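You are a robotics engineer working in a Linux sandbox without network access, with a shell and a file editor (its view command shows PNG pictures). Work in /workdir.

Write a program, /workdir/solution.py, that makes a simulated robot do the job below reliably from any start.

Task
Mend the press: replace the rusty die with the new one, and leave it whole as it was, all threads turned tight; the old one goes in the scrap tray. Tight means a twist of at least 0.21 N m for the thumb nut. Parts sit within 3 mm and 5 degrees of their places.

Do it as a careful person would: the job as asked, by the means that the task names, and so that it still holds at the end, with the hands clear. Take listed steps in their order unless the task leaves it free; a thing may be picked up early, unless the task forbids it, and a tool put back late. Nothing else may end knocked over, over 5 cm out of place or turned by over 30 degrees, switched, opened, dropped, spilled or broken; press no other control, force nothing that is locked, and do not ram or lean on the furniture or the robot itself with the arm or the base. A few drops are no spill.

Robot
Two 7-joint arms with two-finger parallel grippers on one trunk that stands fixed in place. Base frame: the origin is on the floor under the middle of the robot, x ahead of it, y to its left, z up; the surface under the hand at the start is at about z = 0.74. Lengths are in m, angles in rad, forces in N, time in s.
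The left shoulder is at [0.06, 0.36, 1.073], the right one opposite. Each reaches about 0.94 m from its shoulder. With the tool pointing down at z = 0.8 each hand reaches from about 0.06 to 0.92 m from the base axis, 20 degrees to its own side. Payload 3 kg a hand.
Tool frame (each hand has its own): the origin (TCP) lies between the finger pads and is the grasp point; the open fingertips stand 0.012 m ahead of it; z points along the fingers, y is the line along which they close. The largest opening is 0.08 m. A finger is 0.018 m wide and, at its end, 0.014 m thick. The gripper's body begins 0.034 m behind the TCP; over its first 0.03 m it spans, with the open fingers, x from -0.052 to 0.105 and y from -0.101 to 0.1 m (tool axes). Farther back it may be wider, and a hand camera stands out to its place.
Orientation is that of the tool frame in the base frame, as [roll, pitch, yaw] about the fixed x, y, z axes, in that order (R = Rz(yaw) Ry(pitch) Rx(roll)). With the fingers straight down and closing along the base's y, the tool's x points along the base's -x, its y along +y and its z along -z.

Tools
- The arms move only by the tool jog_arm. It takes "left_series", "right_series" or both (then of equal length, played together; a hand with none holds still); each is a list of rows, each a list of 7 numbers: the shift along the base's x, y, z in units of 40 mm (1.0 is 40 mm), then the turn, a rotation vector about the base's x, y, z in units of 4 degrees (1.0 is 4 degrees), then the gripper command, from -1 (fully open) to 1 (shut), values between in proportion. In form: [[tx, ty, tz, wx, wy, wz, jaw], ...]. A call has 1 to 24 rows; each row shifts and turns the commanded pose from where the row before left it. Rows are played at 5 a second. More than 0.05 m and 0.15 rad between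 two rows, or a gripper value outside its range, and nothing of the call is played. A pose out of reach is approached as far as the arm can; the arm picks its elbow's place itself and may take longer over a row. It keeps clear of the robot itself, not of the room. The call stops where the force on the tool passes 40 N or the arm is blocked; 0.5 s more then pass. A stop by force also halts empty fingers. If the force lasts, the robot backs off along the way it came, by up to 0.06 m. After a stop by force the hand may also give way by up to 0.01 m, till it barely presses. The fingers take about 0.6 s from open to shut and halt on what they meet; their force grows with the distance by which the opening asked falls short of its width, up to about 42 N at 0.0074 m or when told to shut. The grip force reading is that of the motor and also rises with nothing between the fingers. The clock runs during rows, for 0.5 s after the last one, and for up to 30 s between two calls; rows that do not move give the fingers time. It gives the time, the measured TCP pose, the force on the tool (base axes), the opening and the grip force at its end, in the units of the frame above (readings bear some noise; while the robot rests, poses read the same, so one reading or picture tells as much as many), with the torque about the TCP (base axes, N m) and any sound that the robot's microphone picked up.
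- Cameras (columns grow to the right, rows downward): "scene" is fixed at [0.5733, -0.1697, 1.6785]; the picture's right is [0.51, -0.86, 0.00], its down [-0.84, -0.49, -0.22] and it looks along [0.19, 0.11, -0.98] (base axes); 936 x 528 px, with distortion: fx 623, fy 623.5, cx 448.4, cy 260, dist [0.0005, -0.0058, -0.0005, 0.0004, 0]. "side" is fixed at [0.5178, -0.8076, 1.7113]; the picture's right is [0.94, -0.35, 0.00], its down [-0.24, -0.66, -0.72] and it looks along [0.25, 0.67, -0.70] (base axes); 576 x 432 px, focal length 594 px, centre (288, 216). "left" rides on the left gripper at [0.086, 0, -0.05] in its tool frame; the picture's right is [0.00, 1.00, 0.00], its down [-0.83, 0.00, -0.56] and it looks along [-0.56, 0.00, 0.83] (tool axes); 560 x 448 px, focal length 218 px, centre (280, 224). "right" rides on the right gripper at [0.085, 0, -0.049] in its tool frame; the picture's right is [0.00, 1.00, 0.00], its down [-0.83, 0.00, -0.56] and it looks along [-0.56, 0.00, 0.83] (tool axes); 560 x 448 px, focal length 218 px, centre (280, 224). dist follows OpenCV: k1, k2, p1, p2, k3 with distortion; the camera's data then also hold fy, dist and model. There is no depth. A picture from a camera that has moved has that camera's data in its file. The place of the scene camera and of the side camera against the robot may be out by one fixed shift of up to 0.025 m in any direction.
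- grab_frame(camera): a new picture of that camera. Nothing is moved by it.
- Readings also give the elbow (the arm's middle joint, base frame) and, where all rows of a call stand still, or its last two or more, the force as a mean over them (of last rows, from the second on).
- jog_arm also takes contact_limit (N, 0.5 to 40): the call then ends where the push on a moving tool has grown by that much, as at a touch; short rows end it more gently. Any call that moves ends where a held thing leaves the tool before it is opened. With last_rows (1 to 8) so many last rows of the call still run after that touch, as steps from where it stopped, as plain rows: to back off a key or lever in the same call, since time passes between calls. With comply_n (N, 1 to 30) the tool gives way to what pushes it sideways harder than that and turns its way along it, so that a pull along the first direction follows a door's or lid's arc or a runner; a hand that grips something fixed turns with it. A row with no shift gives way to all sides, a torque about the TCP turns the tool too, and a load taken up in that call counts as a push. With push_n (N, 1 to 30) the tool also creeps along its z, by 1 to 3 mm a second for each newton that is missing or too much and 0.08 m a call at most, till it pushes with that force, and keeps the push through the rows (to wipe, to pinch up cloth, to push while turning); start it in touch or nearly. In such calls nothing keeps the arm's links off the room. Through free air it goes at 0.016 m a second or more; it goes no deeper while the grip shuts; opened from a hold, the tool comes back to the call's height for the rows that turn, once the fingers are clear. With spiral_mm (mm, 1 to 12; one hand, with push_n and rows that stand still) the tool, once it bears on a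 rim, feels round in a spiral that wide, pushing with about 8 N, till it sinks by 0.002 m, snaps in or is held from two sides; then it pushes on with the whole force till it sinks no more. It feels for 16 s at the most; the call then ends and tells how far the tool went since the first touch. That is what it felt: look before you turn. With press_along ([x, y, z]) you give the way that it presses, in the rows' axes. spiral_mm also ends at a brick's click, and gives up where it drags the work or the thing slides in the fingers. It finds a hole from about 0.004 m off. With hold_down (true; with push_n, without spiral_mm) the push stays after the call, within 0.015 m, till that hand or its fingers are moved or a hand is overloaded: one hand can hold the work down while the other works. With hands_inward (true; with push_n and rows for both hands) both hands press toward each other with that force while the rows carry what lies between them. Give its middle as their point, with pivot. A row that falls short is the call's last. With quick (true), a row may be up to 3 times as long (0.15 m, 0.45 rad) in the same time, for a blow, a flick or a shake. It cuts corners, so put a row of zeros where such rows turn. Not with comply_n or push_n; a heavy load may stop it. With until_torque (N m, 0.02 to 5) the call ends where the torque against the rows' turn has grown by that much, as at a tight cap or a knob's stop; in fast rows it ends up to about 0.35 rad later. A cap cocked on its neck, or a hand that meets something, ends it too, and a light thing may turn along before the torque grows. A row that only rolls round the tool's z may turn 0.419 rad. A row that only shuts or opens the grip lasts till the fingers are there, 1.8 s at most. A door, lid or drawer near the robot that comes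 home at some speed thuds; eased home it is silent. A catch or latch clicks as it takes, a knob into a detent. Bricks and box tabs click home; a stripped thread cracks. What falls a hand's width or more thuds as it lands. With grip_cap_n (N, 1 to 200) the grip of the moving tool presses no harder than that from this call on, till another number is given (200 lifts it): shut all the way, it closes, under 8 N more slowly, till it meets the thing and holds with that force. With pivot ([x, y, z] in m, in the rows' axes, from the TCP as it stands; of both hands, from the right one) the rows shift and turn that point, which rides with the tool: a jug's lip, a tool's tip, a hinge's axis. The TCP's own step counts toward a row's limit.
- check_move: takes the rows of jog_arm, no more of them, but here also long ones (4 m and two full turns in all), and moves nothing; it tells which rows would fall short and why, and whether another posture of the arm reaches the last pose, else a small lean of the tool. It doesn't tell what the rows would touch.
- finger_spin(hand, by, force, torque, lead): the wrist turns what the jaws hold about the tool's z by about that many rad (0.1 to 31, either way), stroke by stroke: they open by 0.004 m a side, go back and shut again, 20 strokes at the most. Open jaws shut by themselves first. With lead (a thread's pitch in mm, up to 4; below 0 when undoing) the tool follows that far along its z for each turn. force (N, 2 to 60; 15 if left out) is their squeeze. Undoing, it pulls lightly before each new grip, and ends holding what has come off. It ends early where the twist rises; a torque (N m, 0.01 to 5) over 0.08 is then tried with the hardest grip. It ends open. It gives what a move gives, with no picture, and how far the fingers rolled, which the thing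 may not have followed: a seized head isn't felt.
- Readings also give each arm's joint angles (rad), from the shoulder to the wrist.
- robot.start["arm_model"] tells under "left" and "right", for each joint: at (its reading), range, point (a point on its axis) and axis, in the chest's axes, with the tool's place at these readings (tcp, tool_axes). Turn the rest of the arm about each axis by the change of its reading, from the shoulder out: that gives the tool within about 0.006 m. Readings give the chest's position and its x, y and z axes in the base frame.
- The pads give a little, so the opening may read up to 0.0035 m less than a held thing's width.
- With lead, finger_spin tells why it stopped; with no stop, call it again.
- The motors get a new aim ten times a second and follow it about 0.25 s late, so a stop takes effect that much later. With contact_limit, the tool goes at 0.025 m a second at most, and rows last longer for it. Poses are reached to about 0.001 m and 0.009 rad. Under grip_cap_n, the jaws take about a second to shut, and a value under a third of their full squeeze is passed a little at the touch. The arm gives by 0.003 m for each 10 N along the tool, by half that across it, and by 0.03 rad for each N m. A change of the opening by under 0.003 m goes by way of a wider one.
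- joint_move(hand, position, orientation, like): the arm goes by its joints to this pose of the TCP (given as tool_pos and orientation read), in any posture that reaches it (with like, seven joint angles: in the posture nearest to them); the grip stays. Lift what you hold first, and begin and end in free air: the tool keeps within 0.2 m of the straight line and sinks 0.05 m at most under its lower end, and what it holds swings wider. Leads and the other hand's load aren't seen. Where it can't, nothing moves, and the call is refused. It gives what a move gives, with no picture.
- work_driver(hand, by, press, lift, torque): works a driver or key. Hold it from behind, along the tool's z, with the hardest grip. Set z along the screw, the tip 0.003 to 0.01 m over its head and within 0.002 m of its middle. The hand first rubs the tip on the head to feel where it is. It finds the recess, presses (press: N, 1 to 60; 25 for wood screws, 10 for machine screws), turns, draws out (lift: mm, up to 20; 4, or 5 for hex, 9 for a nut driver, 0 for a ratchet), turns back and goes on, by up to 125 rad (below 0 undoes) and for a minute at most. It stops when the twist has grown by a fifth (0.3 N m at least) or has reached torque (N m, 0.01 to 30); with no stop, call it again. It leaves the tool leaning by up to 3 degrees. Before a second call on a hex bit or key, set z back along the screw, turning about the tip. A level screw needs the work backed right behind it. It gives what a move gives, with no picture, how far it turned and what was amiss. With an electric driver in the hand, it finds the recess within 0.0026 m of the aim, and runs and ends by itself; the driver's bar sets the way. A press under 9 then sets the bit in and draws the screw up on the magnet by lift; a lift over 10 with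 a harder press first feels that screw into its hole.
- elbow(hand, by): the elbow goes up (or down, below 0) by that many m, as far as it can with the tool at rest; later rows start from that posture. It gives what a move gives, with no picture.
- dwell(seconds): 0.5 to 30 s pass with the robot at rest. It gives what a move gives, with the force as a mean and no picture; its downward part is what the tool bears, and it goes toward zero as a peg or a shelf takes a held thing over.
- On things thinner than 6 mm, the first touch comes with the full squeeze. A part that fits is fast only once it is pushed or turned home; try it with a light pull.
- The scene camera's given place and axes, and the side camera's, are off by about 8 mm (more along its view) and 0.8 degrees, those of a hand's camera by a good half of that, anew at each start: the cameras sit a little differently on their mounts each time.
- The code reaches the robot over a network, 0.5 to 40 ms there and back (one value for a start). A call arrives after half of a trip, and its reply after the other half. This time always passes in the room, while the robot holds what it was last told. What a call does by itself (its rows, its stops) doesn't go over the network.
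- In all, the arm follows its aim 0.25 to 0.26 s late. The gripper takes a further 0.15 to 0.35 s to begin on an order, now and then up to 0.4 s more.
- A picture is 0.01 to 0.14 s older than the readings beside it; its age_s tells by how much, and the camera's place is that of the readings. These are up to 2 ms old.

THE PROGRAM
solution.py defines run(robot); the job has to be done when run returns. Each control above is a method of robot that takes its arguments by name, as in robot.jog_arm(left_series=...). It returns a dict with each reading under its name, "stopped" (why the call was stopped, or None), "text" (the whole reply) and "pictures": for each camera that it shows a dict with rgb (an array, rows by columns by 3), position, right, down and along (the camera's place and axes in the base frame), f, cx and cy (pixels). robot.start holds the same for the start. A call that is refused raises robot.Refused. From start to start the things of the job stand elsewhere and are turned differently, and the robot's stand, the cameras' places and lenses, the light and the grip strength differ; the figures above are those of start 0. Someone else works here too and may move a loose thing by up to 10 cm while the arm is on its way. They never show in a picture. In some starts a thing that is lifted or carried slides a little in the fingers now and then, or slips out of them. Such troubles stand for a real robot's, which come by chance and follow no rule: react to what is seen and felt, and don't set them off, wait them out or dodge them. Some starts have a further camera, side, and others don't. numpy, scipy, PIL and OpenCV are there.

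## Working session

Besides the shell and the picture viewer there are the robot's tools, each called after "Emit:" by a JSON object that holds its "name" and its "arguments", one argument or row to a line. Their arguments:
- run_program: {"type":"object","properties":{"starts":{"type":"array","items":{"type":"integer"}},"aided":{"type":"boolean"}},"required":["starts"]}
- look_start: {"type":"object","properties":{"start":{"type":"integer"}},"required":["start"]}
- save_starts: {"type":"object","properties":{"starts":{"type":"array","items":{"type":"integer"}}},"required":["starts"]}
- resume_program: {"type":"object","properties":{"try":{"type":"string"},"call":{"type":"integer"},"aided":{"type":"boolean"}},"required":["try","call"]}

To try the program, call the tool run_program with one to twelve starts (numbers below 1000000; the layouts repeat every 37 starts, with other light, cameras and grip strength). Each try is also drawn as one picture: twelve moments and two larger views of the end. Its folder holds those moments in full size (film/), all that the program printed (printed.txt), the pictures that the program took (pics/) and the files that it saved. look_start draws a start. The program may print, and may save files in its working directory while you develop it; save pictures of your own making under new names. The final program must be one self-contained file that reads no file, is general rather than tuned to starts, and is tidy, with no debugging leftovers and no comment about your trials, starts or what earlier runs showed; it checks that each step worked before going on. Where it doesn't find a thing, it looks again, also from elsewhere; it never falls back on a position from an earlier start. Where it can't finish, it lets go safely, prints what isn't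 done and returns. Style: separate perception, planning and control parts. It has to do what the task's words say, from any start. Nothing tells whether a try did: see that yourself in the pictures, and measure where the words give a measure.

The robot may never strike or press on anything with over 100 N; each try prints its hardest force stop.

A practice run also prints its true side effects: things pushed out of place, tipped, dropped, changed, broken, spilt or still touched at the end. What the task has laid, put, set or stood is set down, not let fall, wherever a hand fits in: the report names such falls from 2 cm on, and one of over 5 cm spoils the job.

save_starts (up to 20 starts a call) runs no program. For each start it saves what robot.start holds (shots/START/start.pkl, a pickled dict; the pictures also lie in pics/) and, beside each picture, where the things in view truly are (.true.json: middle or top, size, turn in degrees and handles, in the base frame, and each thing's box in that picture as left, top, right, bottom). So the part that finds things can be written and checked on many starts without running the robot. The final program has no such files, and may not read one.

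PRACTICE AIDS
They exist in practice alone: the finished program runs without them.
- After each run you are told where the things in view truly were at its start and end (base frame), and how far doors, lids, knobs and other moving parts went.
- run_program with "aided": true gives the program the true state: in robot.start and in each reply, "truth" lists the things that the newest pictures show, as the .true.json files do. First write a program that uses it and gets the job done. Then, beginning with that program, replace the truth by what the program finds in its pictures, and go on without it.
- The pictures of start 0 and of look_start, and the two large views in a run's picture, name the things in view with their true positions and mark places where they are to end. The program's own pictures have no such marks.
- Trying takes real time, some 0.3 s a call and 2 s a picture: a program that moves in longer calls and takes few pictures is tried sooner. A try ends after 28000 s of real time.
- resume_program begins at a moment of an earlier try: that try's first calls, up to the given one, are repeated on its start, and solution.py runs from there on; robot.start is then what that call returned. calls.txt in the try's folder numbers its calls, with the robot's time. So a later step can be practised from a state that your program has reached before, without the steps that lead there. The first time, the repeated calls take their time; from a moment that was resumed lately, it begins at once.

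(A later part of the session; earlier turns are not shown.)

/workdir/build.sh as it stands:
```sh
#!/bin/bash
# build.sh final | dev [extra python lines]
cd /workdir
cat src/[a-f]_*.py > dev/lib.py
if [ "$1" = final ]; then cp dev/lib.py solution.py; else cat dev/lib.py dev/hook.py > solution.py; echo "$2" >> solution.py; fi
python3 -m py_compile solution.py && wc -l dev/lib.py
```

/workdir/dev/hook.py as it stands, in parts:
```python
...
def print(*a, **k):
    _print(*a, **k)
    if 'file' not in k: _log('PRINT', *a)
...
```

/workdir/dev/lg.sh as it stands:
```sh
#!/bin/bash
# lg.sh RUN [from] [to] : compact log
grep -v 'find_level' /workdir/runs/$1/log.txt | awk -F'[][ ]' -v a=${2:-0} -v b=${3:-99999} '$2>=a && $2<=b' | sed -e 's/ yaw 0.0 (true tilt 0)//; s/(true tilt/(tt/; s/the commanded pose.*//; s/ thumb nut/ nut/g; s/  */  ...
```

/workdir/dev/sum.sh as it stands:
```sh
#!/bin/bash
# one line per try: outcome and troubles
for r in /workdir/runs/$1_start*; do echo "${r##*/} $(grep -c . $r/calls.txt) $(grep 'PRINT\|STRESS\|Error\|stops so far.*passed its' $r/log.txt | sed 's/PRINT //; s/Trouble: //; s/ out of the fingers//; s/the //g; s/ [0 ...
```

Emit:
{"name": "run_program", "arguments": {
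  "starts": [139,142,143,144,145,146,147,148,149,150,151,152],
  "aided": true
}}

```text
start 139: the program ran to its end; ended at 686 s after 380 calls; force stops 0; side effects: none; picture: runs/035_start139/film.png
truly, at the start (base frame, m): new die middle [0.878, -0.184, 0.753], turned 57.0 degrees; punch bridge middle [0.768, -0.015, 0.807], turned -90.0 degrees; thumb nut middle [0.768, 0.043, 0.815], turned -90.0 degrees; thumb nut middle [0.768, -0.073, 0.815], turned -90.0 degrees; rusty die middle [0.768, -0.015, 0.765], turned -90.0 degrees; former scrap top [0.828, 0.255, 0.744], turned -90.0 degrees; scrap tray middle [0.828, 0.255, 0.756], turned -90.0 degrees; kitting block middle [0.818, -0.265, 0.749], turned -90.0 degrees
truly, at the end (base frame, m): new die middle [0.768, -0.015, 0.765], turned 90.0 degrees; punch bridge middle [0.768, -0.015, 0.807], turned -90.0 degrees; thumb nut middle [0.768, 0.043, 0.815], turned -95.0 degrees; thumb nut middle [0.768, -0.073, 0.815], turned -113.0 degrees; rusty die middle [0.827, 0.254, 0.757], turned -90.0 degrees; former scrap top [0.828, 0.255, 0.744], turned -90.0 degrees
Done: the new die is in, both nuts are tight, and the rusty die is in the scrap tray.

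start 142: the program ran to its end; ended at 709 s after 392 calls; force stops 0; side effects: none; picture: runs/035_start142/film.png
truly, at the start (base frame, m): new die middle [0.837, -0.037, 0.76], turned -35.0 degrees; punch bridge middle [0.768, -0.115, 0.807], turned -90.0 degrees; thumb nut middle [0.768, -0.057, 0.815], turned -90.0 degrees; thumb nut middle [0.768, -0.173, 0.815], turned -90.0 degrees; rusty die middle [0.768, -0.115, 0.765], turned -90.0 degrees; former scrap top [0.828, 0.155, 0.744], turned -90.0 degrees; kitting block middle [0.818, -0.365, 0.749], turned -90.0 degrees
truly, at the end (base frame, m): new die middle [0.768, -0.116, 0.765], turned -90.0 degrees; punch bridge middle [0.768, -0.116, 0.807], turned -90.0 degrees; thumb nut middle [0.768, -0.057, 0.815], turned -74.0 degrees; thumb nut middle [0.768, -0.173, 0.815], turned -49.0 degrees; rusty die middle [0.827, 0.156, 0.757], turned -130.0 degrees; former scrap top [0.828, 0.155, 0.744], turned -90.0 degrees; kitting block middle [0.818, -0.367, 0.749], turned -89.0 degrees
Trouble: the right thumb nut slipped out of the fingers.
Trouble: the new die slipped out of the fingers.
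Done: the new die is in, both nuts are tight, and the rusty die is in the scrap tray.

start 143: the program ran to its end; ended at 723 s after 390 calls; force stops 0; side effects: none; picture: runs/035_start143/film.png
truly, at the start (base frame, m): new die middle [0.703, -0.173, 0.753], turned -151.0 degrees; punch bridge middle [0.768, -0.015, 0.807], turned -90.0 degrees; thumb nut middle [0.768, 0.043, 0.815], turned -90.0 degrees; thumb nut middle [0.768, -0.073, 0.815], turned -90.0 degrees; rusty die middle [0.768, -0.015, 0.765], turned -90.0 degrees; former scrap top [0.828, 0.255, 0.744], turned -90.0 degrees; scrap tray middle [0.828, 0.255, 0.756], turned -90.0 degrees; kitting block middle [0.818, -0.265, 0.749], turned -90.0 degrees
truly, at the end (base frame, m): new die middle [0.768, -0.015, 0.765], turned -90.0 degrees; punch bridge middle [0.768, -0.015, 0.807], turned -90.0 degrees; thumb nut middle [0.768, 0.043, 0.815], turned -124.0 degrees; thumb nut middle [0.768, -0.073, 0.815], turned -114.0 degrees; rusty die middle [0.826, 0.254, 0.757], turned -123.0 degrees; former scrap top [0.828, 0.255, 0.744], turned -90.0 degrees
Trouble: the rusty die slipped out of the fingers.
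Trouble: the right thumb nut slipped out of the fingers.
Done: the new die is in, both nuts are tight, and the rusty die is in the scrap tray.

start 144: the program ran to its end; ended at 738 s after 429 calls; force stops 0; side effects: none; picture: runs/035_start144/film.png
truly, at the start (base frame, m): new die middle [0.861, -0.182, 0.753], turned 24.0 degrees; punch bridge middle [0.768, -0.065, 0.807], turned -90.0 degrees; thumb nut middle [0.768, -0.007, 0.815], turned -90.0 degrees; thumb nut middle [0.768, -0.123, 0.815], turned -90.0 degrees; rusty die middle [0.768, -0.065, 0.765], turned -90.0 degrees; former scrap top [0.828, 0.205, 0.744], turned -90.0 degrees; kitting block middle [0.818, -0.315, 0.749], turned -90.0 degrees; scrap tray middle [0.828, 0.205, 0.756], turned -90.0 degrees
truly, at the end (base frame, m): new die middle [0.768, -0.066, 0.765], turned 90.0 degrees; punch bridge middle [0.768, -0.065, 0.807], turned -90.0 degrees; thumb nut middle [0.768, -0.007, 0.815], turned -53.0 degrees; thumb nut middle [0.768, -0.123, 0.815], turned 59.0 degrees; rusty die middle [0.827, 0.204, 0.757], turned -90.0 degrees; former scrap top [0.828, 0.205, 0.744], turned -90.0 degrees; kitting block middle [0.818, -0.315, 0.749], turned -90.0 degrees
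Trouble: the right thumb nut slipped out of the fingers.
Done: the new die is in, both nuts are tight, and the rusty die is in the scrap tray.

start 145: the program ran to its end; ended at 659 s after 357 calls; force stops 0; side effects: none; picture: runs/035_start145/film.png
truly, at the start (base frame, m): new die middle [0.822, -0.147, 0.753], turned 159.0 degrees; punch bridge middle [0.768, -0.015, 0.807], turned -90.0 degrees; thumb nut middle [0.768, 0.043, 0.815], turned -90.0 degrees; thumb nut middle [0.768, -0.073, 0.815], turned -90.0 degrees; rusty die middle [0.768, -0.015, 0.765], turned -90.0 degrees; former scrap top [0.828, 0.255, 0.744], turned -90.0 degrees; kitting block middle [0.818, -0.265, 0.749], turned -90.0 degrees
truly, at the end (base frame, m): new die middle [0.768, -0.015, 0.765], turned -90.0 degrees; punch bridge middle [0.768, -0.015, 0.807], turned -90.0 degrees; thumb nut middle [0.768, 0.043, 0.815], turned -89.0 degrees; thumb nut middle [0.768, -0.073, 0.815], turned -45.0 degrees; rusty die middle [0.828, 0.253, 0.757], turned -88.0 degrees; former scrap top [0.828, 0.255, 0.744], turned -90.0 degrees
Trouble: the rusty die slipped out of the fingers.
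Done: the new die is in, both nuts are tight, and the rusty die is in the scrap tray.

start 146: the program ran to its end; ended at 669 s after 375 calls; force stops 0; side effects: none; picture: runs/035_start146/film.png
truly, at the start (base frame, m): new die middle [0.825, -0.153, 0.771], turned 55.0 degrees; punch bridge middle [0.768, 0.035, 0.807], turned -90.0 degrees; thumb nut middle [0.768, 0.093, 0.815], turned -90.0 degrees; thumb nut middle [0.768, -0.023, 0.815], turned -90.0 degrees; rusty die middle [0.768, 0.035, 0.765], turned -90.0 degrees; former scrap top [0.828, 0.305, 0.744], turned -90.0 degrees; scrap tray middle [0.828, 0.305, 0.756], turned -90.0 degrees; kitting block middle [0.849, -0.117, 0.749], turned -73.0 degrees
truly, at the end (base frame, m): new die middle [0.768, 0.034, 0.765], turned -90.0 degrees; punch bridge middle [0.768, 0.035, 0.807], turned -90.0 degrees; thumb nut middle [0.768, 0.093, 0.815], turned -86.0 degrees; thumb nut middle [0.768, -0.023, 0.815], turned -34.0 degrees; rusty die middle [0.829, 0.304, 0.757], turned -90.0 degrees; former scrap top [0.828, 0.305, 0.744], turned -90.0 degrees; scrap tray middle [0.828, 0.305, 0.756], turned -90.0 degrees
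Done: the new die is in, both nuts are tight, and the rusty die is in the scrap tray.

start 147: the program ran to its end; ended at 659 s after 367 calls; force stops 0; side effects: none; picture: runs/035_start147/film.png
truly, at the start (base frame, m): new die middle [0.809, -0.07, 0.753], turned 4.0 degrees; punch bridge middle [0.768, 0.085, 0.807], turned -90.0 degrees; thumb nut middle [0.768, 0.143, 0.815], turned -90.0 degrees; thumb nut middle [0.768, 0.027, 0.815], turned -90.0 degrees; rusty die middle [0.768, 0.085, 0.765], turned -90.0 degrees; former scrap top [0.828, 0.355, 0.744], turned -90.0 degrees; kitting block middle [0.818, -0.165, 0.749], turned -90.0 degrees; scrap tray middle [0.828, 0.355, 0.756], turned -90.0 degrees
truly, at the end (base frame, m): new die middle [0.768, 0.085, 0.765], turned -90.0 degrees; punch bridge middle [0.768, 0.085, 0.807], turned -90.0 degrees; thumb nut middle [0.768, 0.143, 0.815], turned -13.0 degrees; thumb nut middle [0.768, 0.027, 0.815], turned -25.0 degrees; rusty die middle [0.829, 0.355, 0.757], turned -90.0 degrees; former scrap top [0.828, 0.355, 0.744], turned -90.0 degrees; scrap tray middle [0.828, 0.355, 0.756], turned -90.0 degrees
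Done: the new die is in, both nuts are tight, and the rusty die is in the scrap tray.

start 148: the program ran to its end; ended at 660 s after 368 calls; force stops 0; side effects: none; picture: runs/035_start148/film.png
truly, at the start (base frame, m): new die middle [0.838, -0.217, 0.758], turned -125.0 degrees; punch bridge middle [0.768, -0.115, 0.807], turned -90.0 degrees; thumb nut middle [0.768, -0.057, 0.815], turned -90.0 degrees; thumb nut middle [0.768, -0.173, 0.815], turned -90.0 degrees; rusty die middle [0.768, -0.115, 0.765], turned -90.0 degrees; former scrap top [0.828, 0.155, 0.744], turned -90.0 degrees; scrap tray middle [0.828, 0.155, 0.756], turned -90.0 degrees
truly, at the end (base frame, m): new die middle [0.768, -0.115, 0.765], turned -90.0 degrees; punch bridge middle [0.768, -0.115, 0.807], turned -90.0 degrees; thumb nut middle [0.768, -0.057, 0.815], turned -17.0 degrees; thumb nut middle [0.768, -0.173, 0.815], turned -53.0 degrees; rusty die middle [0.826, 0.155, 0.757], turned -130.0 degrees; former scrap top [0.828, 0.155, 0.744], turned -90.0 degrees; kitting block middle [0.818, -0.365, 0.749], turned -90.0 degrees
Done: the new die is in, both nuts are tight, and the rusty die is in the scrap tray.

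start 149: the program ran to its end; ended at 719 s after 399 calls; force stops 0; side effects: none; picture: runs/035_start149/film.png
truly, at the start (base frame, m): new die middle [0.699, -0.163, 0.753], turned 63.0 degrees; punch bridge middle [0.768, -0.015, 0.807], turned -90.0 degrees; thumb nut middle [0.768, 0.043, 0.815], turned -90.0 degrees; thumb nut middle [0.768, -0.073, 0.815], turned -90.0 degrees; rusty die middle [0.768, -0.015, 0.765], turned -90.0 degrees; former scrap top [0.828, 0.255, 0.744], turned -90.0 degrees; scrap tray middle [0.828, 0.255, 0.756], turned -90.0 degrees
truly, at the end (base frame, m): new die middle [0.768, -0.015, 0.765], turned 90.0 degrees; punch bridge middle [0.768, -0.015, 0.807], turned -90.0 degrees; thumb nut middle [0.768, 0.043, 0.815], turned -94.0 degrees; thumb nut middle [0.768, -0.073, 0.815], turned -174.0 degrees; rusty die middle [0.827, 0.255, 0.757], turned -50.0 degrees; former scrap top [0.828, 0.255, 0.744], turned -90.0 degrees
Trouble: the right thumb nut slipped out of the fingers.
Done: the new die is in, both nuts are tight, and the rusty die is in the scrap tray.

start 150: the program ran to its end; ended at 699 s after 376 calls; force stops 0; side effects: none; picture: runs/035_start150/film.png
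truly, at the start (base frame, m): new die middle [0.742, -0.233, 0.771], turned -89.0 degrees; punch bridge middle [0.768, 0.035, 0.807], turned -90.0 degrees; thumb nut middle [0.768, 0.093, 0.815], turned -90.0 degrees; thumb nut middle [0.768, -0.023, 0.815], turned -90.0 degrees; rusty die middle [0.768, 0.035, 0.765], turned -90.0 degrees; former scrap top [0.828, 0.305, 0.744], turned -90.0 degrees; kitting block middle [0.767, -0.195, 0.749], turned -98.0 degrees
truly, at the end (base frame, m): new die middle [0.768, 0.035, 0.765], turned -90.0 degrees; punch bridge middle [0.768, 0.035, 0.807], turned -90.0 degrees; thumb nut middle [0.768, 0.093, 0.815], turned -38.0 degrees; thumb nut middle [0.768, -0.023, 0.815], turned -111.0 degrees; rusty die middle [0.826, 0.306, 0.757], turned -90.0 degrees; former scrap top [0.828, 0.305, 0.744], turned -90.0 degrees; scrap tray middle [0.828, 0.305, 0.756], turned -90.0 degrees
Trouble: the bridge slipped out of the fingers.
Done: the new die is in, both nuts are tight, and the rusty die is in the scrap tray.

start 151: the program ran to its end; ended at 683 s after 388 calls; force stops 0; side effects: none; picture: runs/035_start151/film.png
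truly, at the start (base frame, m): new die middle [0.726, -0.265, 0.753], turned -34.0 degrees; punch bridge middle [0.768, -0.115, 0.807], turned -90.0 degrees; thumb nut middle [0.768, -0.057, 0.815], turned -90.0 degrees; thumb nut middle [0.768, -0.173, 0.815], turned -90.0 degrees; rusty die middle [0.768, -0.115, 0.765], turned -90.0 degrees; former scrap top [0.828, 0.155, 0.744], turned -90.0 degrees; kitting block middle [0.818, -0.365, 0.749], turned -90.0 degrees
truly, at the end (base frame, m): new die middle [0.768, -0.116, 0.765], turned -90.0 degrees; punch bridge middle [0.768, -0.115, 0.807], turned -90.0 degrees; thumb nut middle [0.768, -0.057, 0.815], turned -39.0 degrees; thumb nut middle [0.768, -0.173, 0.815], turned -32.0 degrees; rusty die middle [0.827, 0.155, 0.757], turned -130.0 degrees; former scrap top [0.828, 0.155, 0.744], turned -90.0 degrees; kitting block middle [0.818, -0.365, 0.749], turned -90.0 degrees
Done: the new die is in, both nuts are tight, and the rusty die is in the scrap tray.

start 152: the program ran to its end; ended at 667 s after 354 calls; force stops 0; side effects: none; picture: runs/035_start152/film.png
truly, at the start (base frame, m): new die middle [0.676, -0.063, 0.753], turned 25.0 degrees; punch bridge middle [0.768, 0.035, 0.807], turned -90.0 degrees; thumb nut middle [0.768, 0.093, 0.815], turned -90.0 degrees; thumb nut middle [0.768, -0.023, 0.815], turned -90.0 degrees; rusty die middle [0.768, 0.035, 0.765], turned -90.0 degrees; former scrap top [0.828, 0.305, 0.744], turned -90.0 degrees; kitting block middle [0.818, -0.215, 0.749], turned -90.0 degrees; scrap tray middle [0.828, 0.305, 0.756], turned -90.0 degrees
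truly, at the end (base frame, m): new die middle [0.768, 0.035, 0.765], turned -90.0 degrees; punch bridge middle [0.768, 0.035, 0.807], turned -90.0 degrees; thumb nut middle [0.768, 0.093, 0.815], turned -62.0 degrees; thumb nut middle [0.768, -0.023, 0.815], turned -26.0 degrees; rusty die middle [0.828, 0.304, 0.757], turned -90.0 degrees; former scrap top [0.828, 0.305, 0.744], turned -90.0 degrees; scrap tray middle [0.828, 0.305, 0.756], turned -90.0 degrees
Trouble: the bridge slipped out of the fingers.
Done: the new die is in, both nuts are tight, and the rusty die is in the scrap tray.
```

```bash
cd /workdir && dev/sum.sh 035 && tail -3 solution.py && grep -c . solution.py
```

```text
035_start139 380 [379] DONE 
035_start142 392 [75] right thumb nut slipped. [189] new die slipped. [391] DONE 
035_start143 390 [172] rusty die slipped. [247] right thumb nut slipped. [389] DONE 
035_start144 429 [254] right thumb nut slipped. [428] DONE 
035_start145 357 [153] rusty die slipped. [356] DONE 
035_start146 375 [374] DONE 
035_start147 367 [366] DONE 
035_start148 368 [367] DONE 
035_start149 399 [220] right thumb nut slipped. [398] DONE 
035_start150 376 [212] bridge slipped. [375] DONE 
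035_start151 388 [387] DONE 
035_start152 354 [139] bridge slipped. [353] DONE 
    return _play(s, rows, **options)
Arm.play, Arm.take = _stress_play, _stress_take

1805
```

View /workdir/runs/035_start142/film.png

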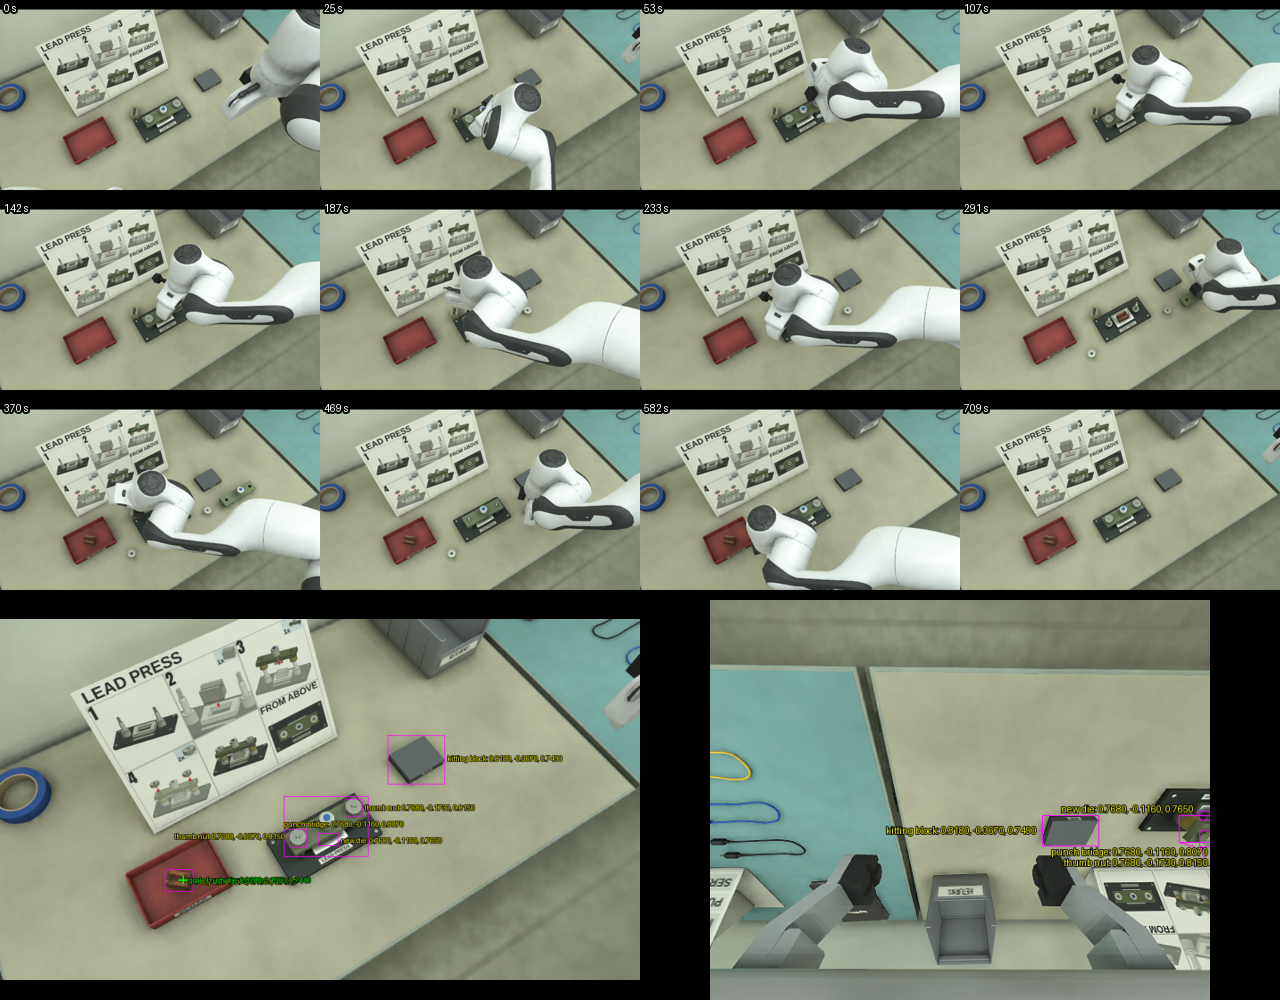

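```bash
cd /workdir && python3 - <<'EOF'
import pickle,glob
last=None
for f in sorted(glob.glob('runs/035_start142/v0*.pkl')):
    r=pickle.load(open(f,'rb'))
    for x in r['truth']:
        if x['name']=='kitting block':
            k=(tuple(x['centre']),x['yaw'])
            print(r['n'],k if k!=last else '', end='; '); last=k
EOF
echo; W=200 dev/lg.sh 035_start142 68 200
```

```text
3 ((0.818, -0.365, 0.749), -90.0); 6 ; 8 ; 9 ; 11 ; 13 ; 15 ; 17 ; 21 ; 23 ; 25 ; 27 ; 79 ; 81 ; 126 ; 138 ; 151 ; 158 ; 165 ; 166 ; 171 ; 173 ; 175 ; 178 ; 180 ; 183 ; 193 ((0.818, -0.367, 0.749), -89.0); 195 ; 198 ; 204 ; 211 ; 213 ; 215 ; 221 ; 227 ; 229 ; 235 ; 240 ; 242 ; 249 ; 310 ; 312 ; 320 ; 391 ; 
[73 168s] best_placing right nut [0.6977 -0.29 0.7559] att [0. -0. -181.] tilt 0 yaw -91 
[74 168s] NOTE jog_arm {} stopped in row 8 (right hand): the held thing left the tool; 
[75 172s] PRINT Trouble: the right nut slipped out of the fingers.
[81 179s] recognise right nut [79, 81] 0.63/0.53 [0.7068 -0.2814 0.7474] yaw 0.6 tilt 0.0 ERR [-0.2 0.6 0.4] (3.1s)
[81 179s] ===== take_off ['left nut'] real 286
[124 266s] best_placing left nut [0.7077 0.05 0.7559] att [0. -0. -192.] tilt 0 yaw -102 
[126 268s] find_held left nut 0.62 d [0. -0.2 0.9] ang 0.0 [0.7087 0.0511 0.7762] yaw -101.8 tilt 0.1 ERR [-1.3 0.1 0.2] 
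[130 273s] ===== take_off ['bridge'] real 385
[136 284s] best_placing bridge [0.6978 -0.4202 0.7775] att [-0. -0. -270.] tilt 0 yaw 0 
[138 288s] find_held bridge 0.58 d [0. -1.2 -0.3] ang 0.0 [0.6984 -0.4206 0.8043] yaw 0.1 tilt 0.4 ERR [0.4 -0.6 0.3] yaw 0.1 (tt 0) (0.5s)
[142 294s] ===== scrap [] real 411
[149 304s] best_placing None 
[149 304s] best_placing None 
[149 304s] best_placing rusty die [0.6752 -0.103 0.7662] att [0. -0. 50.] tilt 0 yaw -40 
[151 306s] find_held rusty die 0.56 d [0. -1.2 -1.4] ang 0.0 [0.6784 -0.101 0.7859] yaw -39.8 tilt 0.3 ERR [-0.6 -1. 1.9] yaw 0.2 (tt 0) 
[158 320s] confirm rusty die 0.60 gap 1.2 mm 0.0 deg [0.6774 -0.0989 0.7539] yaw -40.3 tilt 0.0 ERR [-0.6 0.1 0.9] yaw -0.3 (tt 0)
[163 327s] best_placing rusty die [0.83 0.1584 0.7707] att [0. -0. -130.] tilt 0 yaw -40 
[166 331s] find_held rusty die 0.51 d [0. -1. -0.] ang 0.0 [0.8271 0.1571 0.7875] yaw -40.1 tilt 0.2 ERR [-0.9 0.1 1.5] yaw -0.1 (tt 0) 
[171 336s] confirm rusty die 0.29 gap 1.1 mm 0.7 deg [0.8275 0.1562 0.7624] yaw -40.8 tilt 0.3 ERR [0.5 0.2 5.4] yaw -0.8 (tt 0)
[175 340s] recognise rusty die [173, 175] 0.61/0.42 [0.8267 0.1558 0.7579] yaw -40.6 tilt 0.0 ERR [-0.3 -0.2 0.9] yaw -0.6 (tt 0) (6.5s)
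[175 340s] ===== put_back ['new die'] real 460
[180 358s] recognise new die [178, 180] 0.50/0.37 [0.837 -0.037 0.7604] yaw 56.7 tilt 19.8 ERR [-0. -0. 0.4] yaw 1.7 (tt 19) (5.0s)
[180 358s] best_any_grasp new die right w 0.026 att [2. -18. 153.] room 0.0012 spare 0.007 (1.7s)
[183 370s] confirm new die 0.57 gap 0.8 mm 0.0 deg [0.8362 -0.0367 0.7604] yaw 56.7 tilt 19.8 ERR [-0.8 0.3 0.4] yaw 1.7 (tt 19)
[187 376s] best_placing new die [0.8168 -0.2595 0.7701] att [-14. -28. -207.] tilt 0 yaw 63 
[188 376s] NOTE jog_arm {} stopped in row 16 (right hand): the held thing left the tool; 
[189 382s] PRINT Trouble: the new die slipped out of the fingers.
[195 388s] recognise new die [193, 195] 0.52/0.45 [0.7939 -0.298 0.7513] yaw -21.5 tilt 90.8 ERR [-1.1 -0. -1.7] yaw 0.5 (tt 90) (4.8s)
[195 388s] best_any_grasp new die right w 0.040 att [-19. -14. -24.] room 0.0014 spare 0.091 
[198 399s] confirm new die 0.58 gap 3.1 mm 0.7 deg [0.7967 -0.2994 0.7513] yaw -22.2 tilt 90.8 ERR [1.7 -1.4 -1.7] yaw -0.2 (tt 90)
```

```bash
cd /workdir && ./build.sh dev "STRESS=0.4"
```

```text
2050 dev/lib.py
```

Emit:
{"name": "run_program", "arguments": {
  "starts": [153,154,155,156,157,158,159,160,161,162,163,164],
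  "aided": true
}}

```text
start 153: the program ran to its end; ended at 703 s after 279 calls; force stops 0; side effects: none; picture: runs/036_start153/film.png
truly, at the start (base frame, m): new die middle [0.862, 0.002, 0.753], turned 91.0 degrees; punch bridge middle [0.768, -0.065, 0.807], turned -90.0 degrees; thumb nut middle [0.768, -0.007, 0.815], turned -90.0 degrees; thumb nut middle [0.768, -0.123, 0.815], turned -90.0 degrees; rusty die middle [0.768, -0.065, 0.765], turned -90.0 degrees; former scrap top [0.828, 0.205, 0.744], turned -90.0 degrees; scrap tray middle [0.828, 0.205, 0.756], turned -90.0 degrees
truly, at the end (base frame, m): new die middle [0.862, 0.002, 0.753], turned 91.0 degrees; punch bridge middle [0.708, -0.384, 0.773], turned -90.0 degrees; thumb nut middle [0.686, 0.092, 0.747], turned -75.0 degrees; thumb nut middle [0.707, -0.239, 0.747], turned -101.0 degrees; rusty die middle [0.827, 0.206, 0.757], turned -90.0 degrees; former scrap top [0.828, 0.205, 0.744], turned -90.0 degrees; kitting block middle [0.818, -0.315, 0.749], turned -90.0 degrees
Trouble: the left thumb nut slipped out of the fingers.
Stopped: the new die is not to be seen. Not done: fit the new die; put the bridge back; screw the right thumb nut on tight; screw the left thumb nut on tight.

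start 154: the program ran to its end; ended at 2382 s after 871 calls; force stops 11, the hardest at 54 N; side effects: none; picture: runs/036_start154/film.png
truly, at the start (base frame, m): new die middle [0.876, -0.146, 0.753], turned 53.0 degrees; punch bridge middle [0.768, -0.115, 0.807], turned -90.0 degrees; thumb nut middle [0.768, -0.057, 0.815], turned -90.0 degrees; thumb nut middle [0.768, -0.173, 0.815], turned -90.0 degrees; rusty die middle [0.768, -0.115, 0.765], turned -90.0 degrees; former scrap top [0.828, 0.155, 0.744], turned -90.0 degrees; scrap tray middle [0.828, 0.155, 0.756], turned -90.0 degrees
truly, at the end (base frame, m): new die middle [0.876, -0.146, 0.753], turned 53.0 degrees; punch bridge middle [0.768, -0.116, 0.807], turned -90.0 degrees; thumb nut middle [0.763, -0.025, 0.767], turned -76.0 degrees; thumb nut middle [0.698, -0.291, 0.747], turned -45.0 degrees; rusty die middle [0.768, -0.115, 0.765], turned -90.0 degrees; former scrap top [0.828, 0.155, 0.744], turned -90.0 degrees; kitting block middle [0.818, -0.365, 0.749], turned -90.0 degrees
Trouble: the left thumb nut slipped out of the fingers.
Trouble: the right arm was stopped on its way.
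Trouble: the right arm was stopped on its way.
Trouble: the right arm was stopped on its way.
Trouble: the right arm was stopped on its way.
Trouble: the right arm was stopped on its way.
Trouble: the right arm was stopped on its way.
Trouble: the right arm was stopped on its way.
Trouble: the right arm was stopped on its way.
Trouble: the right arm was stopped on its way.
Trouble: the right arm was stopped on its way.
Trouble: the right arm was stopped on its way.
Stopped: the same stage went wrong again and again. Not done: take the left thumb nut off; take the bridge off; put the rusty die in the scrap tray; fit the new die; put the bridge back; screw the right thumb nut on tight; screw the left thumb nut on tight.

start 155: the program ran to its end; ended at 663 s after 342 calls; force stops 0; side effects: none; picture: runs/036_start155/film.png
truly, at the start (base frame, m): new die middle [0.693, -0.142, 0.753], turned 30.0 degrees; punch bridge middle [0.768, 0.035, 0.807], turned -90.0 degrees; thumb nut middle [0.768, 0.093, 0.815], turned -90.0 degrees; thumb nut middle [0.768, -0.023, 0.815], turned -90.0 degrees; rusty die middle [0.768, 0.035, 0.765], turned -90.0 degrees; former scrap top [0.828, 0.305, 0.744], turned -90.0 degrees; scrap tray middle [0.828, 0.305, 0.756], turned -90.0 degrees; kitting block middle [0.818, -0.215, 0.749], turned -90.0 degrees
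truly, at the end (base frame, m): new die middle [0.768, 0.035, 0.765], turned -90.0 degrees; punch bridge middle [0.768, 0.035, 0.807], turned -90.0 degrees; thumb nut middle [0.768, 0.093, 0.815], turned -43.0 degrees; thumb nut middle [0.768, -0.023, 0.815], turned -32.0 degrees; rusty die middle [0.828, 0.305, 0.757], turned -90.0 degrees; former scrap top [0.828, 0.305, 0.744], turned -90.0 degrees; scrap tray middle [0.828, 0.305, 0.756], turned -90.0 degrees
Trouble: the right thumb nut slipped out of the fingers.
Trouble: the bridge slipped out of the fingers.
Done: the new die is in, both nuts are tight, and the rusty die is in the scrap tray.

start 156: the program ran to its end; ended at 737 s after 411 calls; force stops 0; side effects: none; picture: runs/036_start156/film.png
truly, at the start (base frame, m): new die middle [0.8, -0.148, 0.753], turned 13.0 degrees; punch bridge middle [0.768, -0.015, 0.807], turned -90.0 degrees; thumb nut middle [0.768, 0.043, 0.815], turned -90.0 degrees; thumb nut middle [0.768, -0.073, 0.815], turned -90.0 degrees; rusty die middle [0.768, -0.015, 0.765], turned -90.0 degrees; former scrap top [0.828, 0.255, 0.744], turned -90.0 degrees; scrap tray middle [0.828, 0.255, 0.756], turned -90.0 degrees
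truly, at the end (base frame, m): new die middle [0.768, -0.015, 0.765], turned -90.0 degrees; punch bridge middle [0.768, -0.015, 0.807], turned -90.0 degrees; thumb nut middle [0.768, 0.043, 0.815], turned -94.0 degrees; thumb nut middle [0.768, -0.073, 0.815], turned -137.0 degrees; rusty die middle [0.828, 0.255, 0.757], turned -130.0 degrees; former scrap top [0.828, 0.255, 0.744], turned -90.0 degrees
Trouble: the right thumb nut slipped out of the fingers.
Done: the new die is in, both nuts are tight, and the rusty die is in the scrap tray.

start 157: the program ran to its end; ended at 766 s after 423 calls; force stops 0; side effects: none; picture: runs/036_start157/film.png
truly, at the start (base frame, m): new die middle [0.671, -0.03, 0.753], turned -122.0 degrees; punch bridge middle [0.768, 0.035, 0.807], turned -90.0 degrees; thumb nut middle [0.768, 0.093, 0.815], turned -90.0 degrees; thumb nut middle [0.768, -0.023, 0.815], turned -90.0 degrees; rusty die middle [0.768, 0.035, 0.765], turned -90.0 degrees; former scrap top [0.828, 0.305, 0.744], turned -90.0 degrees; kitting block middle [0.818, -0.215, 0.749], turned -90.0 degrees; scrap tray middle [0.828, 0.305, 0.756], turned -90.0 degrees
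truly, at the end (base frame, m): new die middle [0.768, 0.034, 0.765], turned 90.0 degrees; punch bridge middle [0.768, 0.035, 0.807], turned -90.0 degrees; thumb nut middle [0.768, 0.093, 0.815], turned 61.0 degrees; thumb nut middle [0.768, -0.023, 0.815], turned 61.0 degrees; rusty die middle [0.826, 0.304, 0.757], turned -90.0 degrees; former scrap top [0.828, 0.305, 0.744], turned -90.0 degrees; scrap tray middle [0.828, 0.305, 0.756], turned -90.0 degrees
Trouble: the right thumb nut slipped out of the fingers.
Trouble: the left thumb nut slipped out of the fingers.
Trouble: the left thumb nut slipped out of the fingers.
Done: the new die is in, both nuts are tight, and the rusty die is in the scrap tray.

start 158: the program ran to its end; ended at 739 s after 380 calls; force stops 0; side effects: none; picture: runs/036_start158/film.png
truly, at the start (base frame, m): new die middle [0.718, -0.231, 0.753], turned -98.0 degrees; punch bridge middle [0.768, -0.065, 0.807], turned -90.0 degrees; thumb nut middle [0.768, -0.007, 0.815], turned -90.0 degrees; thumb nut middle [0.768, -0.123, 0.815], turned -90.0 degrees; rusty die middle [0.768, -0.065, 0.765], turned -90.0 degrees; former scrap top [0.828, 0.205, 0.744], turned -90.0 degrees; kitting block middle [0.818, -0.315, 0.749], turned -90.0 degrees; scrap tray middle [0.828, 0.205, 0.756], turned -90.0 degrees
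truly, at the end (base frame, m): new die middle [0.768, -0.065, 0.765], turned -90.0 degrees; punch bridge middle [0.768, -0.065, 0.807], turned -90.0 degrees; thumb nut middle [0.768, -0.007, 0.815], turned -52.0 degrees; thumb nut middle [0.768, -0.123, 0.815], turned -114.0 degrees; rusty die middle [0.827, 0.221, 0.757], turned 173.0 degrees; former scrap top [0.83, 0.212, 0.744], turned -91.0 degrees; kitting block middle [0.818, -0.315, 0.749], turned -90.0 degrees
Trouble: the left thumb nut slipped out of the fingers.
Trouble: the rusty die slipped out of the fingers.
Trouble: the bridge slipped out of the fingers.
Done: the new die is in, both nuts are tight, and the rusty die is in the scrap tray.

start 159: the program ran to its end; ended at 812 s after 453 calls; force stops 0; side effects: none; picture: runs/036_start159/film.png
truly, at the start (base frame, m): new die middle [0.746, -0.08, 0.753], turned -129.0 degrees; punch bridge middle [0.768, 0.085, 0.807], turned -90.0 degrees; thumb nut middle [0.768, 0.143, 0.815], turned -90.0 degrees; thumb nut middle [0.768, 0.027, 0.815], turned -90.0 degrees; rusty die middle [0.768, 0.085, 0.765], turned -90.0 degrees; former scrap top [0.828, 0.355, 0.744], turned -90.0 degrees; kitting block middle [0.818, -0.165, 0.749], turned -90.0 degrees
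truly, at the end (base frame, m): new die middle [0.768, 0.085, 0.765], turned 90.0 degrees; punch bridge middle [0.768, 0.085, 0.807], turned -90.0 degrees; thumb nut middle [0.768, 0.143, 0.815], turned 82.0 degrees; thumb nut middle [0.768, 0.027, 0.815], turned -100.0 degrees; rusty die middle [0.831, 0.355, 0.757], turned -90.0 degrees; former scrap top [0.828, 0.355, 0.744], turned -90.0 degrees; scrap tray middle [0.828, 0.355, 0.756], turned -90.0 degrees
Trouble: the left thumb nut slipped out of the fingers.
Trouble: the rusty die slipped out of the fingers.
Trouble: the new die slipped out of the fingers.
Trouble: the left thumb nut slipped out of the fingers.
Done: the new die is in, both nuts are tight, and the rusty die is in the scrap tray.

start 160: the program ran to its end; ended at 851 s after 454 calls; force stops 0; side effects: none; picture: runs/036_start160/film.png
truly, at the start (base frame, m): new die middle [0.699, -0.224, 0.753], turned 46.0 degrees; punch bridge middle [0.768, -0.015, 0.807], turned -90.0 degrees; thumb nut middle [0.768, 0.043, 0.815], turned -90.0 degrees; thumb nut middle [0.768, -0.073, 0.815], turned -90.0 degrees; rusty die middle [0.768, -0.015, 0.765], turned -90.0 degrees; former scrap top [0.828, 0.255, 0.744], turned -90.0 degrees; scrap tray middle [0.828, 0.255, 0.756], turned -90.0 degrees; kitting block middle [0.818, -0.265, 0.749], turned -90.0 degrees
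truly, at the end (base frame, m): new die middle [0.768, -0.015, 0.765], turned 90.0 degrees; punch bridge middle [0.768, -0.015, 0.807], turned -90.0 degrees; thumb nut middle [0.768, 0.043, 0.815], turned -105.0 degrees; thumb nut middle [0.768, -0.073, 0.815], turned 92.0 degrees; rusty die middle [0.826, 0.257, 0.757], turned 85.0 degrees; former scrap top [0.828, 0.256, 0.744], turned -91.0 degrees
Trouble: the right thumb nut slipped out of the fingers.
Trouble: the left thumb nut slipped out of the fingers.
Trouble: the rusty die slipped out of the fingers.
Done: the new die is in, both nuts are tight, and the rusty die is in the scrap tray.

start 161: the program ran to its end; ended at 817 s after 416 calls; force stops 0; side effects: none; picture: runs/036_start161/film.png
truly, at the start (base frame, m): new die middle [0.859, -0.068, 0.753], turned -164.0 degrees; punch bridge middle [0.768, 0.035, 0.807], turned -90.0 degrees; thumb nut middle [0.768, 0.093, 0.815], turned -90.0 degrees; thumb nut middle [0.768, -0.023, 0.815], turned -90.0 degrees; rusty die middle [0.768, 0.035, 0.765], turned -90.0 degrees; former scrap top [0.828, 0.305, 0.744], turned -90.0 degrees; scrap tray middle [0.828, 0.305, 0.756], turned -90.0 degrees; kitting block middle [0.818, -0.215, 0.749], turned -90.0 degrees
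truly, at the end (base frame, m): new die middle [0.768, 0.034, 0.765], turned 90.0 degrees; punch bridge middle [0.768, 0.035, 0.807], turned -90.0 degrees; thumb nut middle [0.768, 0.093, 0.815], turned -88.0 degrees; thumb nut middle [0.768, -0.023, 0.815], turned -44.0 degrees; rusty die middle [0.808, 0.303, 0.757], turned 2.0 degrees; former scrap top [0.828, 0.305, 0.744], turned -90.0 degrees; scrap tray middle [0.828, 0.305, 0.756], turned -90.0 degrees
Trouble: the bridge slipped out of the fingers.
Trouble: the rusty die slipped out of the fingers.
Trouble: the new die slipped out of the fingers.
Done: the new die is in, both nuts are tight, and the rusty die is in the scrap tray.

start 162: the program ran to its end; ended at 842 s after 465 calls; force stops 0; side effects: none; picture: runs/036_start162/film.png
truly, at the start (base frame, m): new die middle [0.829, -0.144, 0.753], turned -166.0 degrees; punch bridge middle [0.768, -0.015, 0.807], turned -90.0 degrees; thumb nut middle [0.768, 0.043, 0.815], turned -90.0 degrees; thumb nut middle [0.768, -0.073, 0.815], turned -90.0 degrees; rusty die middle [0.768, -0.015, 0.765], turned -90.0 degrees; former scrap top [0.828, 0.255, 0.744], turned -90.0 degrees; scrap tray middle [0.828, 0.255, 0.756], turned -90.0 degrees
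truly, at the end (base frame, m): new die middle [0.768, -0.016, 0.765], turned -90.0 degrees; punch bridge middle [0.768, -0.016, 0.807], turned -90.0 degrees; thumb nut middle [0.768, 0.043, 0.815], turned 103.0 degrees; thumb nut middle [0.768, -0.073, 0.815], turned -49.0 degrees; rusty die middle [0.827, 0.256, 0.757], turned -92.0 degrees; former scrap top [0.828, 0.255, 0.744], turned -90.0 degrees
Trouble: the bridge slipped out of the fingers.
Trouble: the rusty die slipped out of the fingers.
Trouble: the left thumb nut slipped out of the fingers.
Trouble: the left thumb nut slipped out of the fingers.
Done: the new die is in, both nuts are tight, and the rusty die is in the scrap tray.

start 163: the program ran to its end; ended at 836 s after 455 calls; force stops 0; side effects: none; picture: runs/036_start163/film.png
truly, at the start (base frame, m): new die middle [0.883, -0.303, 0.753], turned -46.0 degrees; punch bridge middle [0.768, -0.015, 0.807], turned -90.0 degrees; thumb nut middle [0.768, 0.043, 0.815], turned -90.0 degrees; thumb nut middle [0.768, -0.073, 0.815], turned -90.0 degrees; rusty die middle [0.768, -0.015, 0.765], turned -90.0 degrees; former scrap top [0.828, 0.255, 0.744], turned -90.0 degrees; kitting block middle [0.818, -0.265, 0.749], turned -90.0 degrees; scrap tray middle [0.828, 0.255, 0.756], turned -90.0 degrees
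truly, at the end (base frame, m): new die middle [0.768, -0.015, 0.765], turned -90.0 degrees; punch bridge middle [0.768, -0.015, 0.807], turned -90.0 degrees; thumb nut middle [0.768, 0.043, 0.815], turned -94.0 degrees; thumb nut middle [0.768, -0.073, 0.815], turned -98.0 degrees; rusty die middle [0.826, 0.255, 0.757], turned -90.0 degrees; former scrap top [0.828, 0.255, 0.744], turned -90.0 degrees
Trouble: the right thumb nut slipped out of the fingers.
Trouble: the new die slipped out of the fingers.
Trouble: the new die slipped out of the fingers.
Trouble: the new die slipped out of the fingers.
Trouble: the new die slipped out of the fingers.
Done: the new die is in, both nuts are tight, and the rusty die is in the scrap tray.

start 164: the program ran to its end; ended at 763 s after 425 calls; force stops 0; side effects: none; picture: runs/036_start164/film.png
truly, at the start (base frame, m): new die middle [0.773, -0.344, 0.753], turned -4.0 degrees; punch bridge middle [0.768, -0.015, 0.807], turned -90.0 degrees; thumb nut middle [0.768, 0.043, 0.815], turned -90.0 degrees; thumb nut middle [0.768, -0.073, 0.815], turned -90.0 degrees; rusty die middle [0.768, -0.015, 0.765], turned -90.0 degrees; former scrap top [0.828, 0.255, 0.744], turned -90.0 degrees; kitting block middle [0.818, -0.265, 0.749], turned -90.0 degrees
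truly, at the end (base frame, m): punch bridge middle [0.768, -0.015, 0.807], turned -90.0 degrees; thumb nut middle [0.768, 0.043, 0.815], turned -94.0 degrees; thumb nut middle [0.768, -0.073, 0.815], turned -154.0 degrees; rusty die middle [0.827, 0.255, 0.757], turned -90.0 degrees; former scrap top [0.828, 0.255, 0.744], turned -90.0 degrees
Trouble: the bridge slipped out of the fingers.
Trouble: the right thumb nut slipped out of the fingers.
Trouble: the left thumb nut slipped out of the fingers.
Done: the new die is in, both nuts are tight, and the rusty die is in the scrap tray.
```

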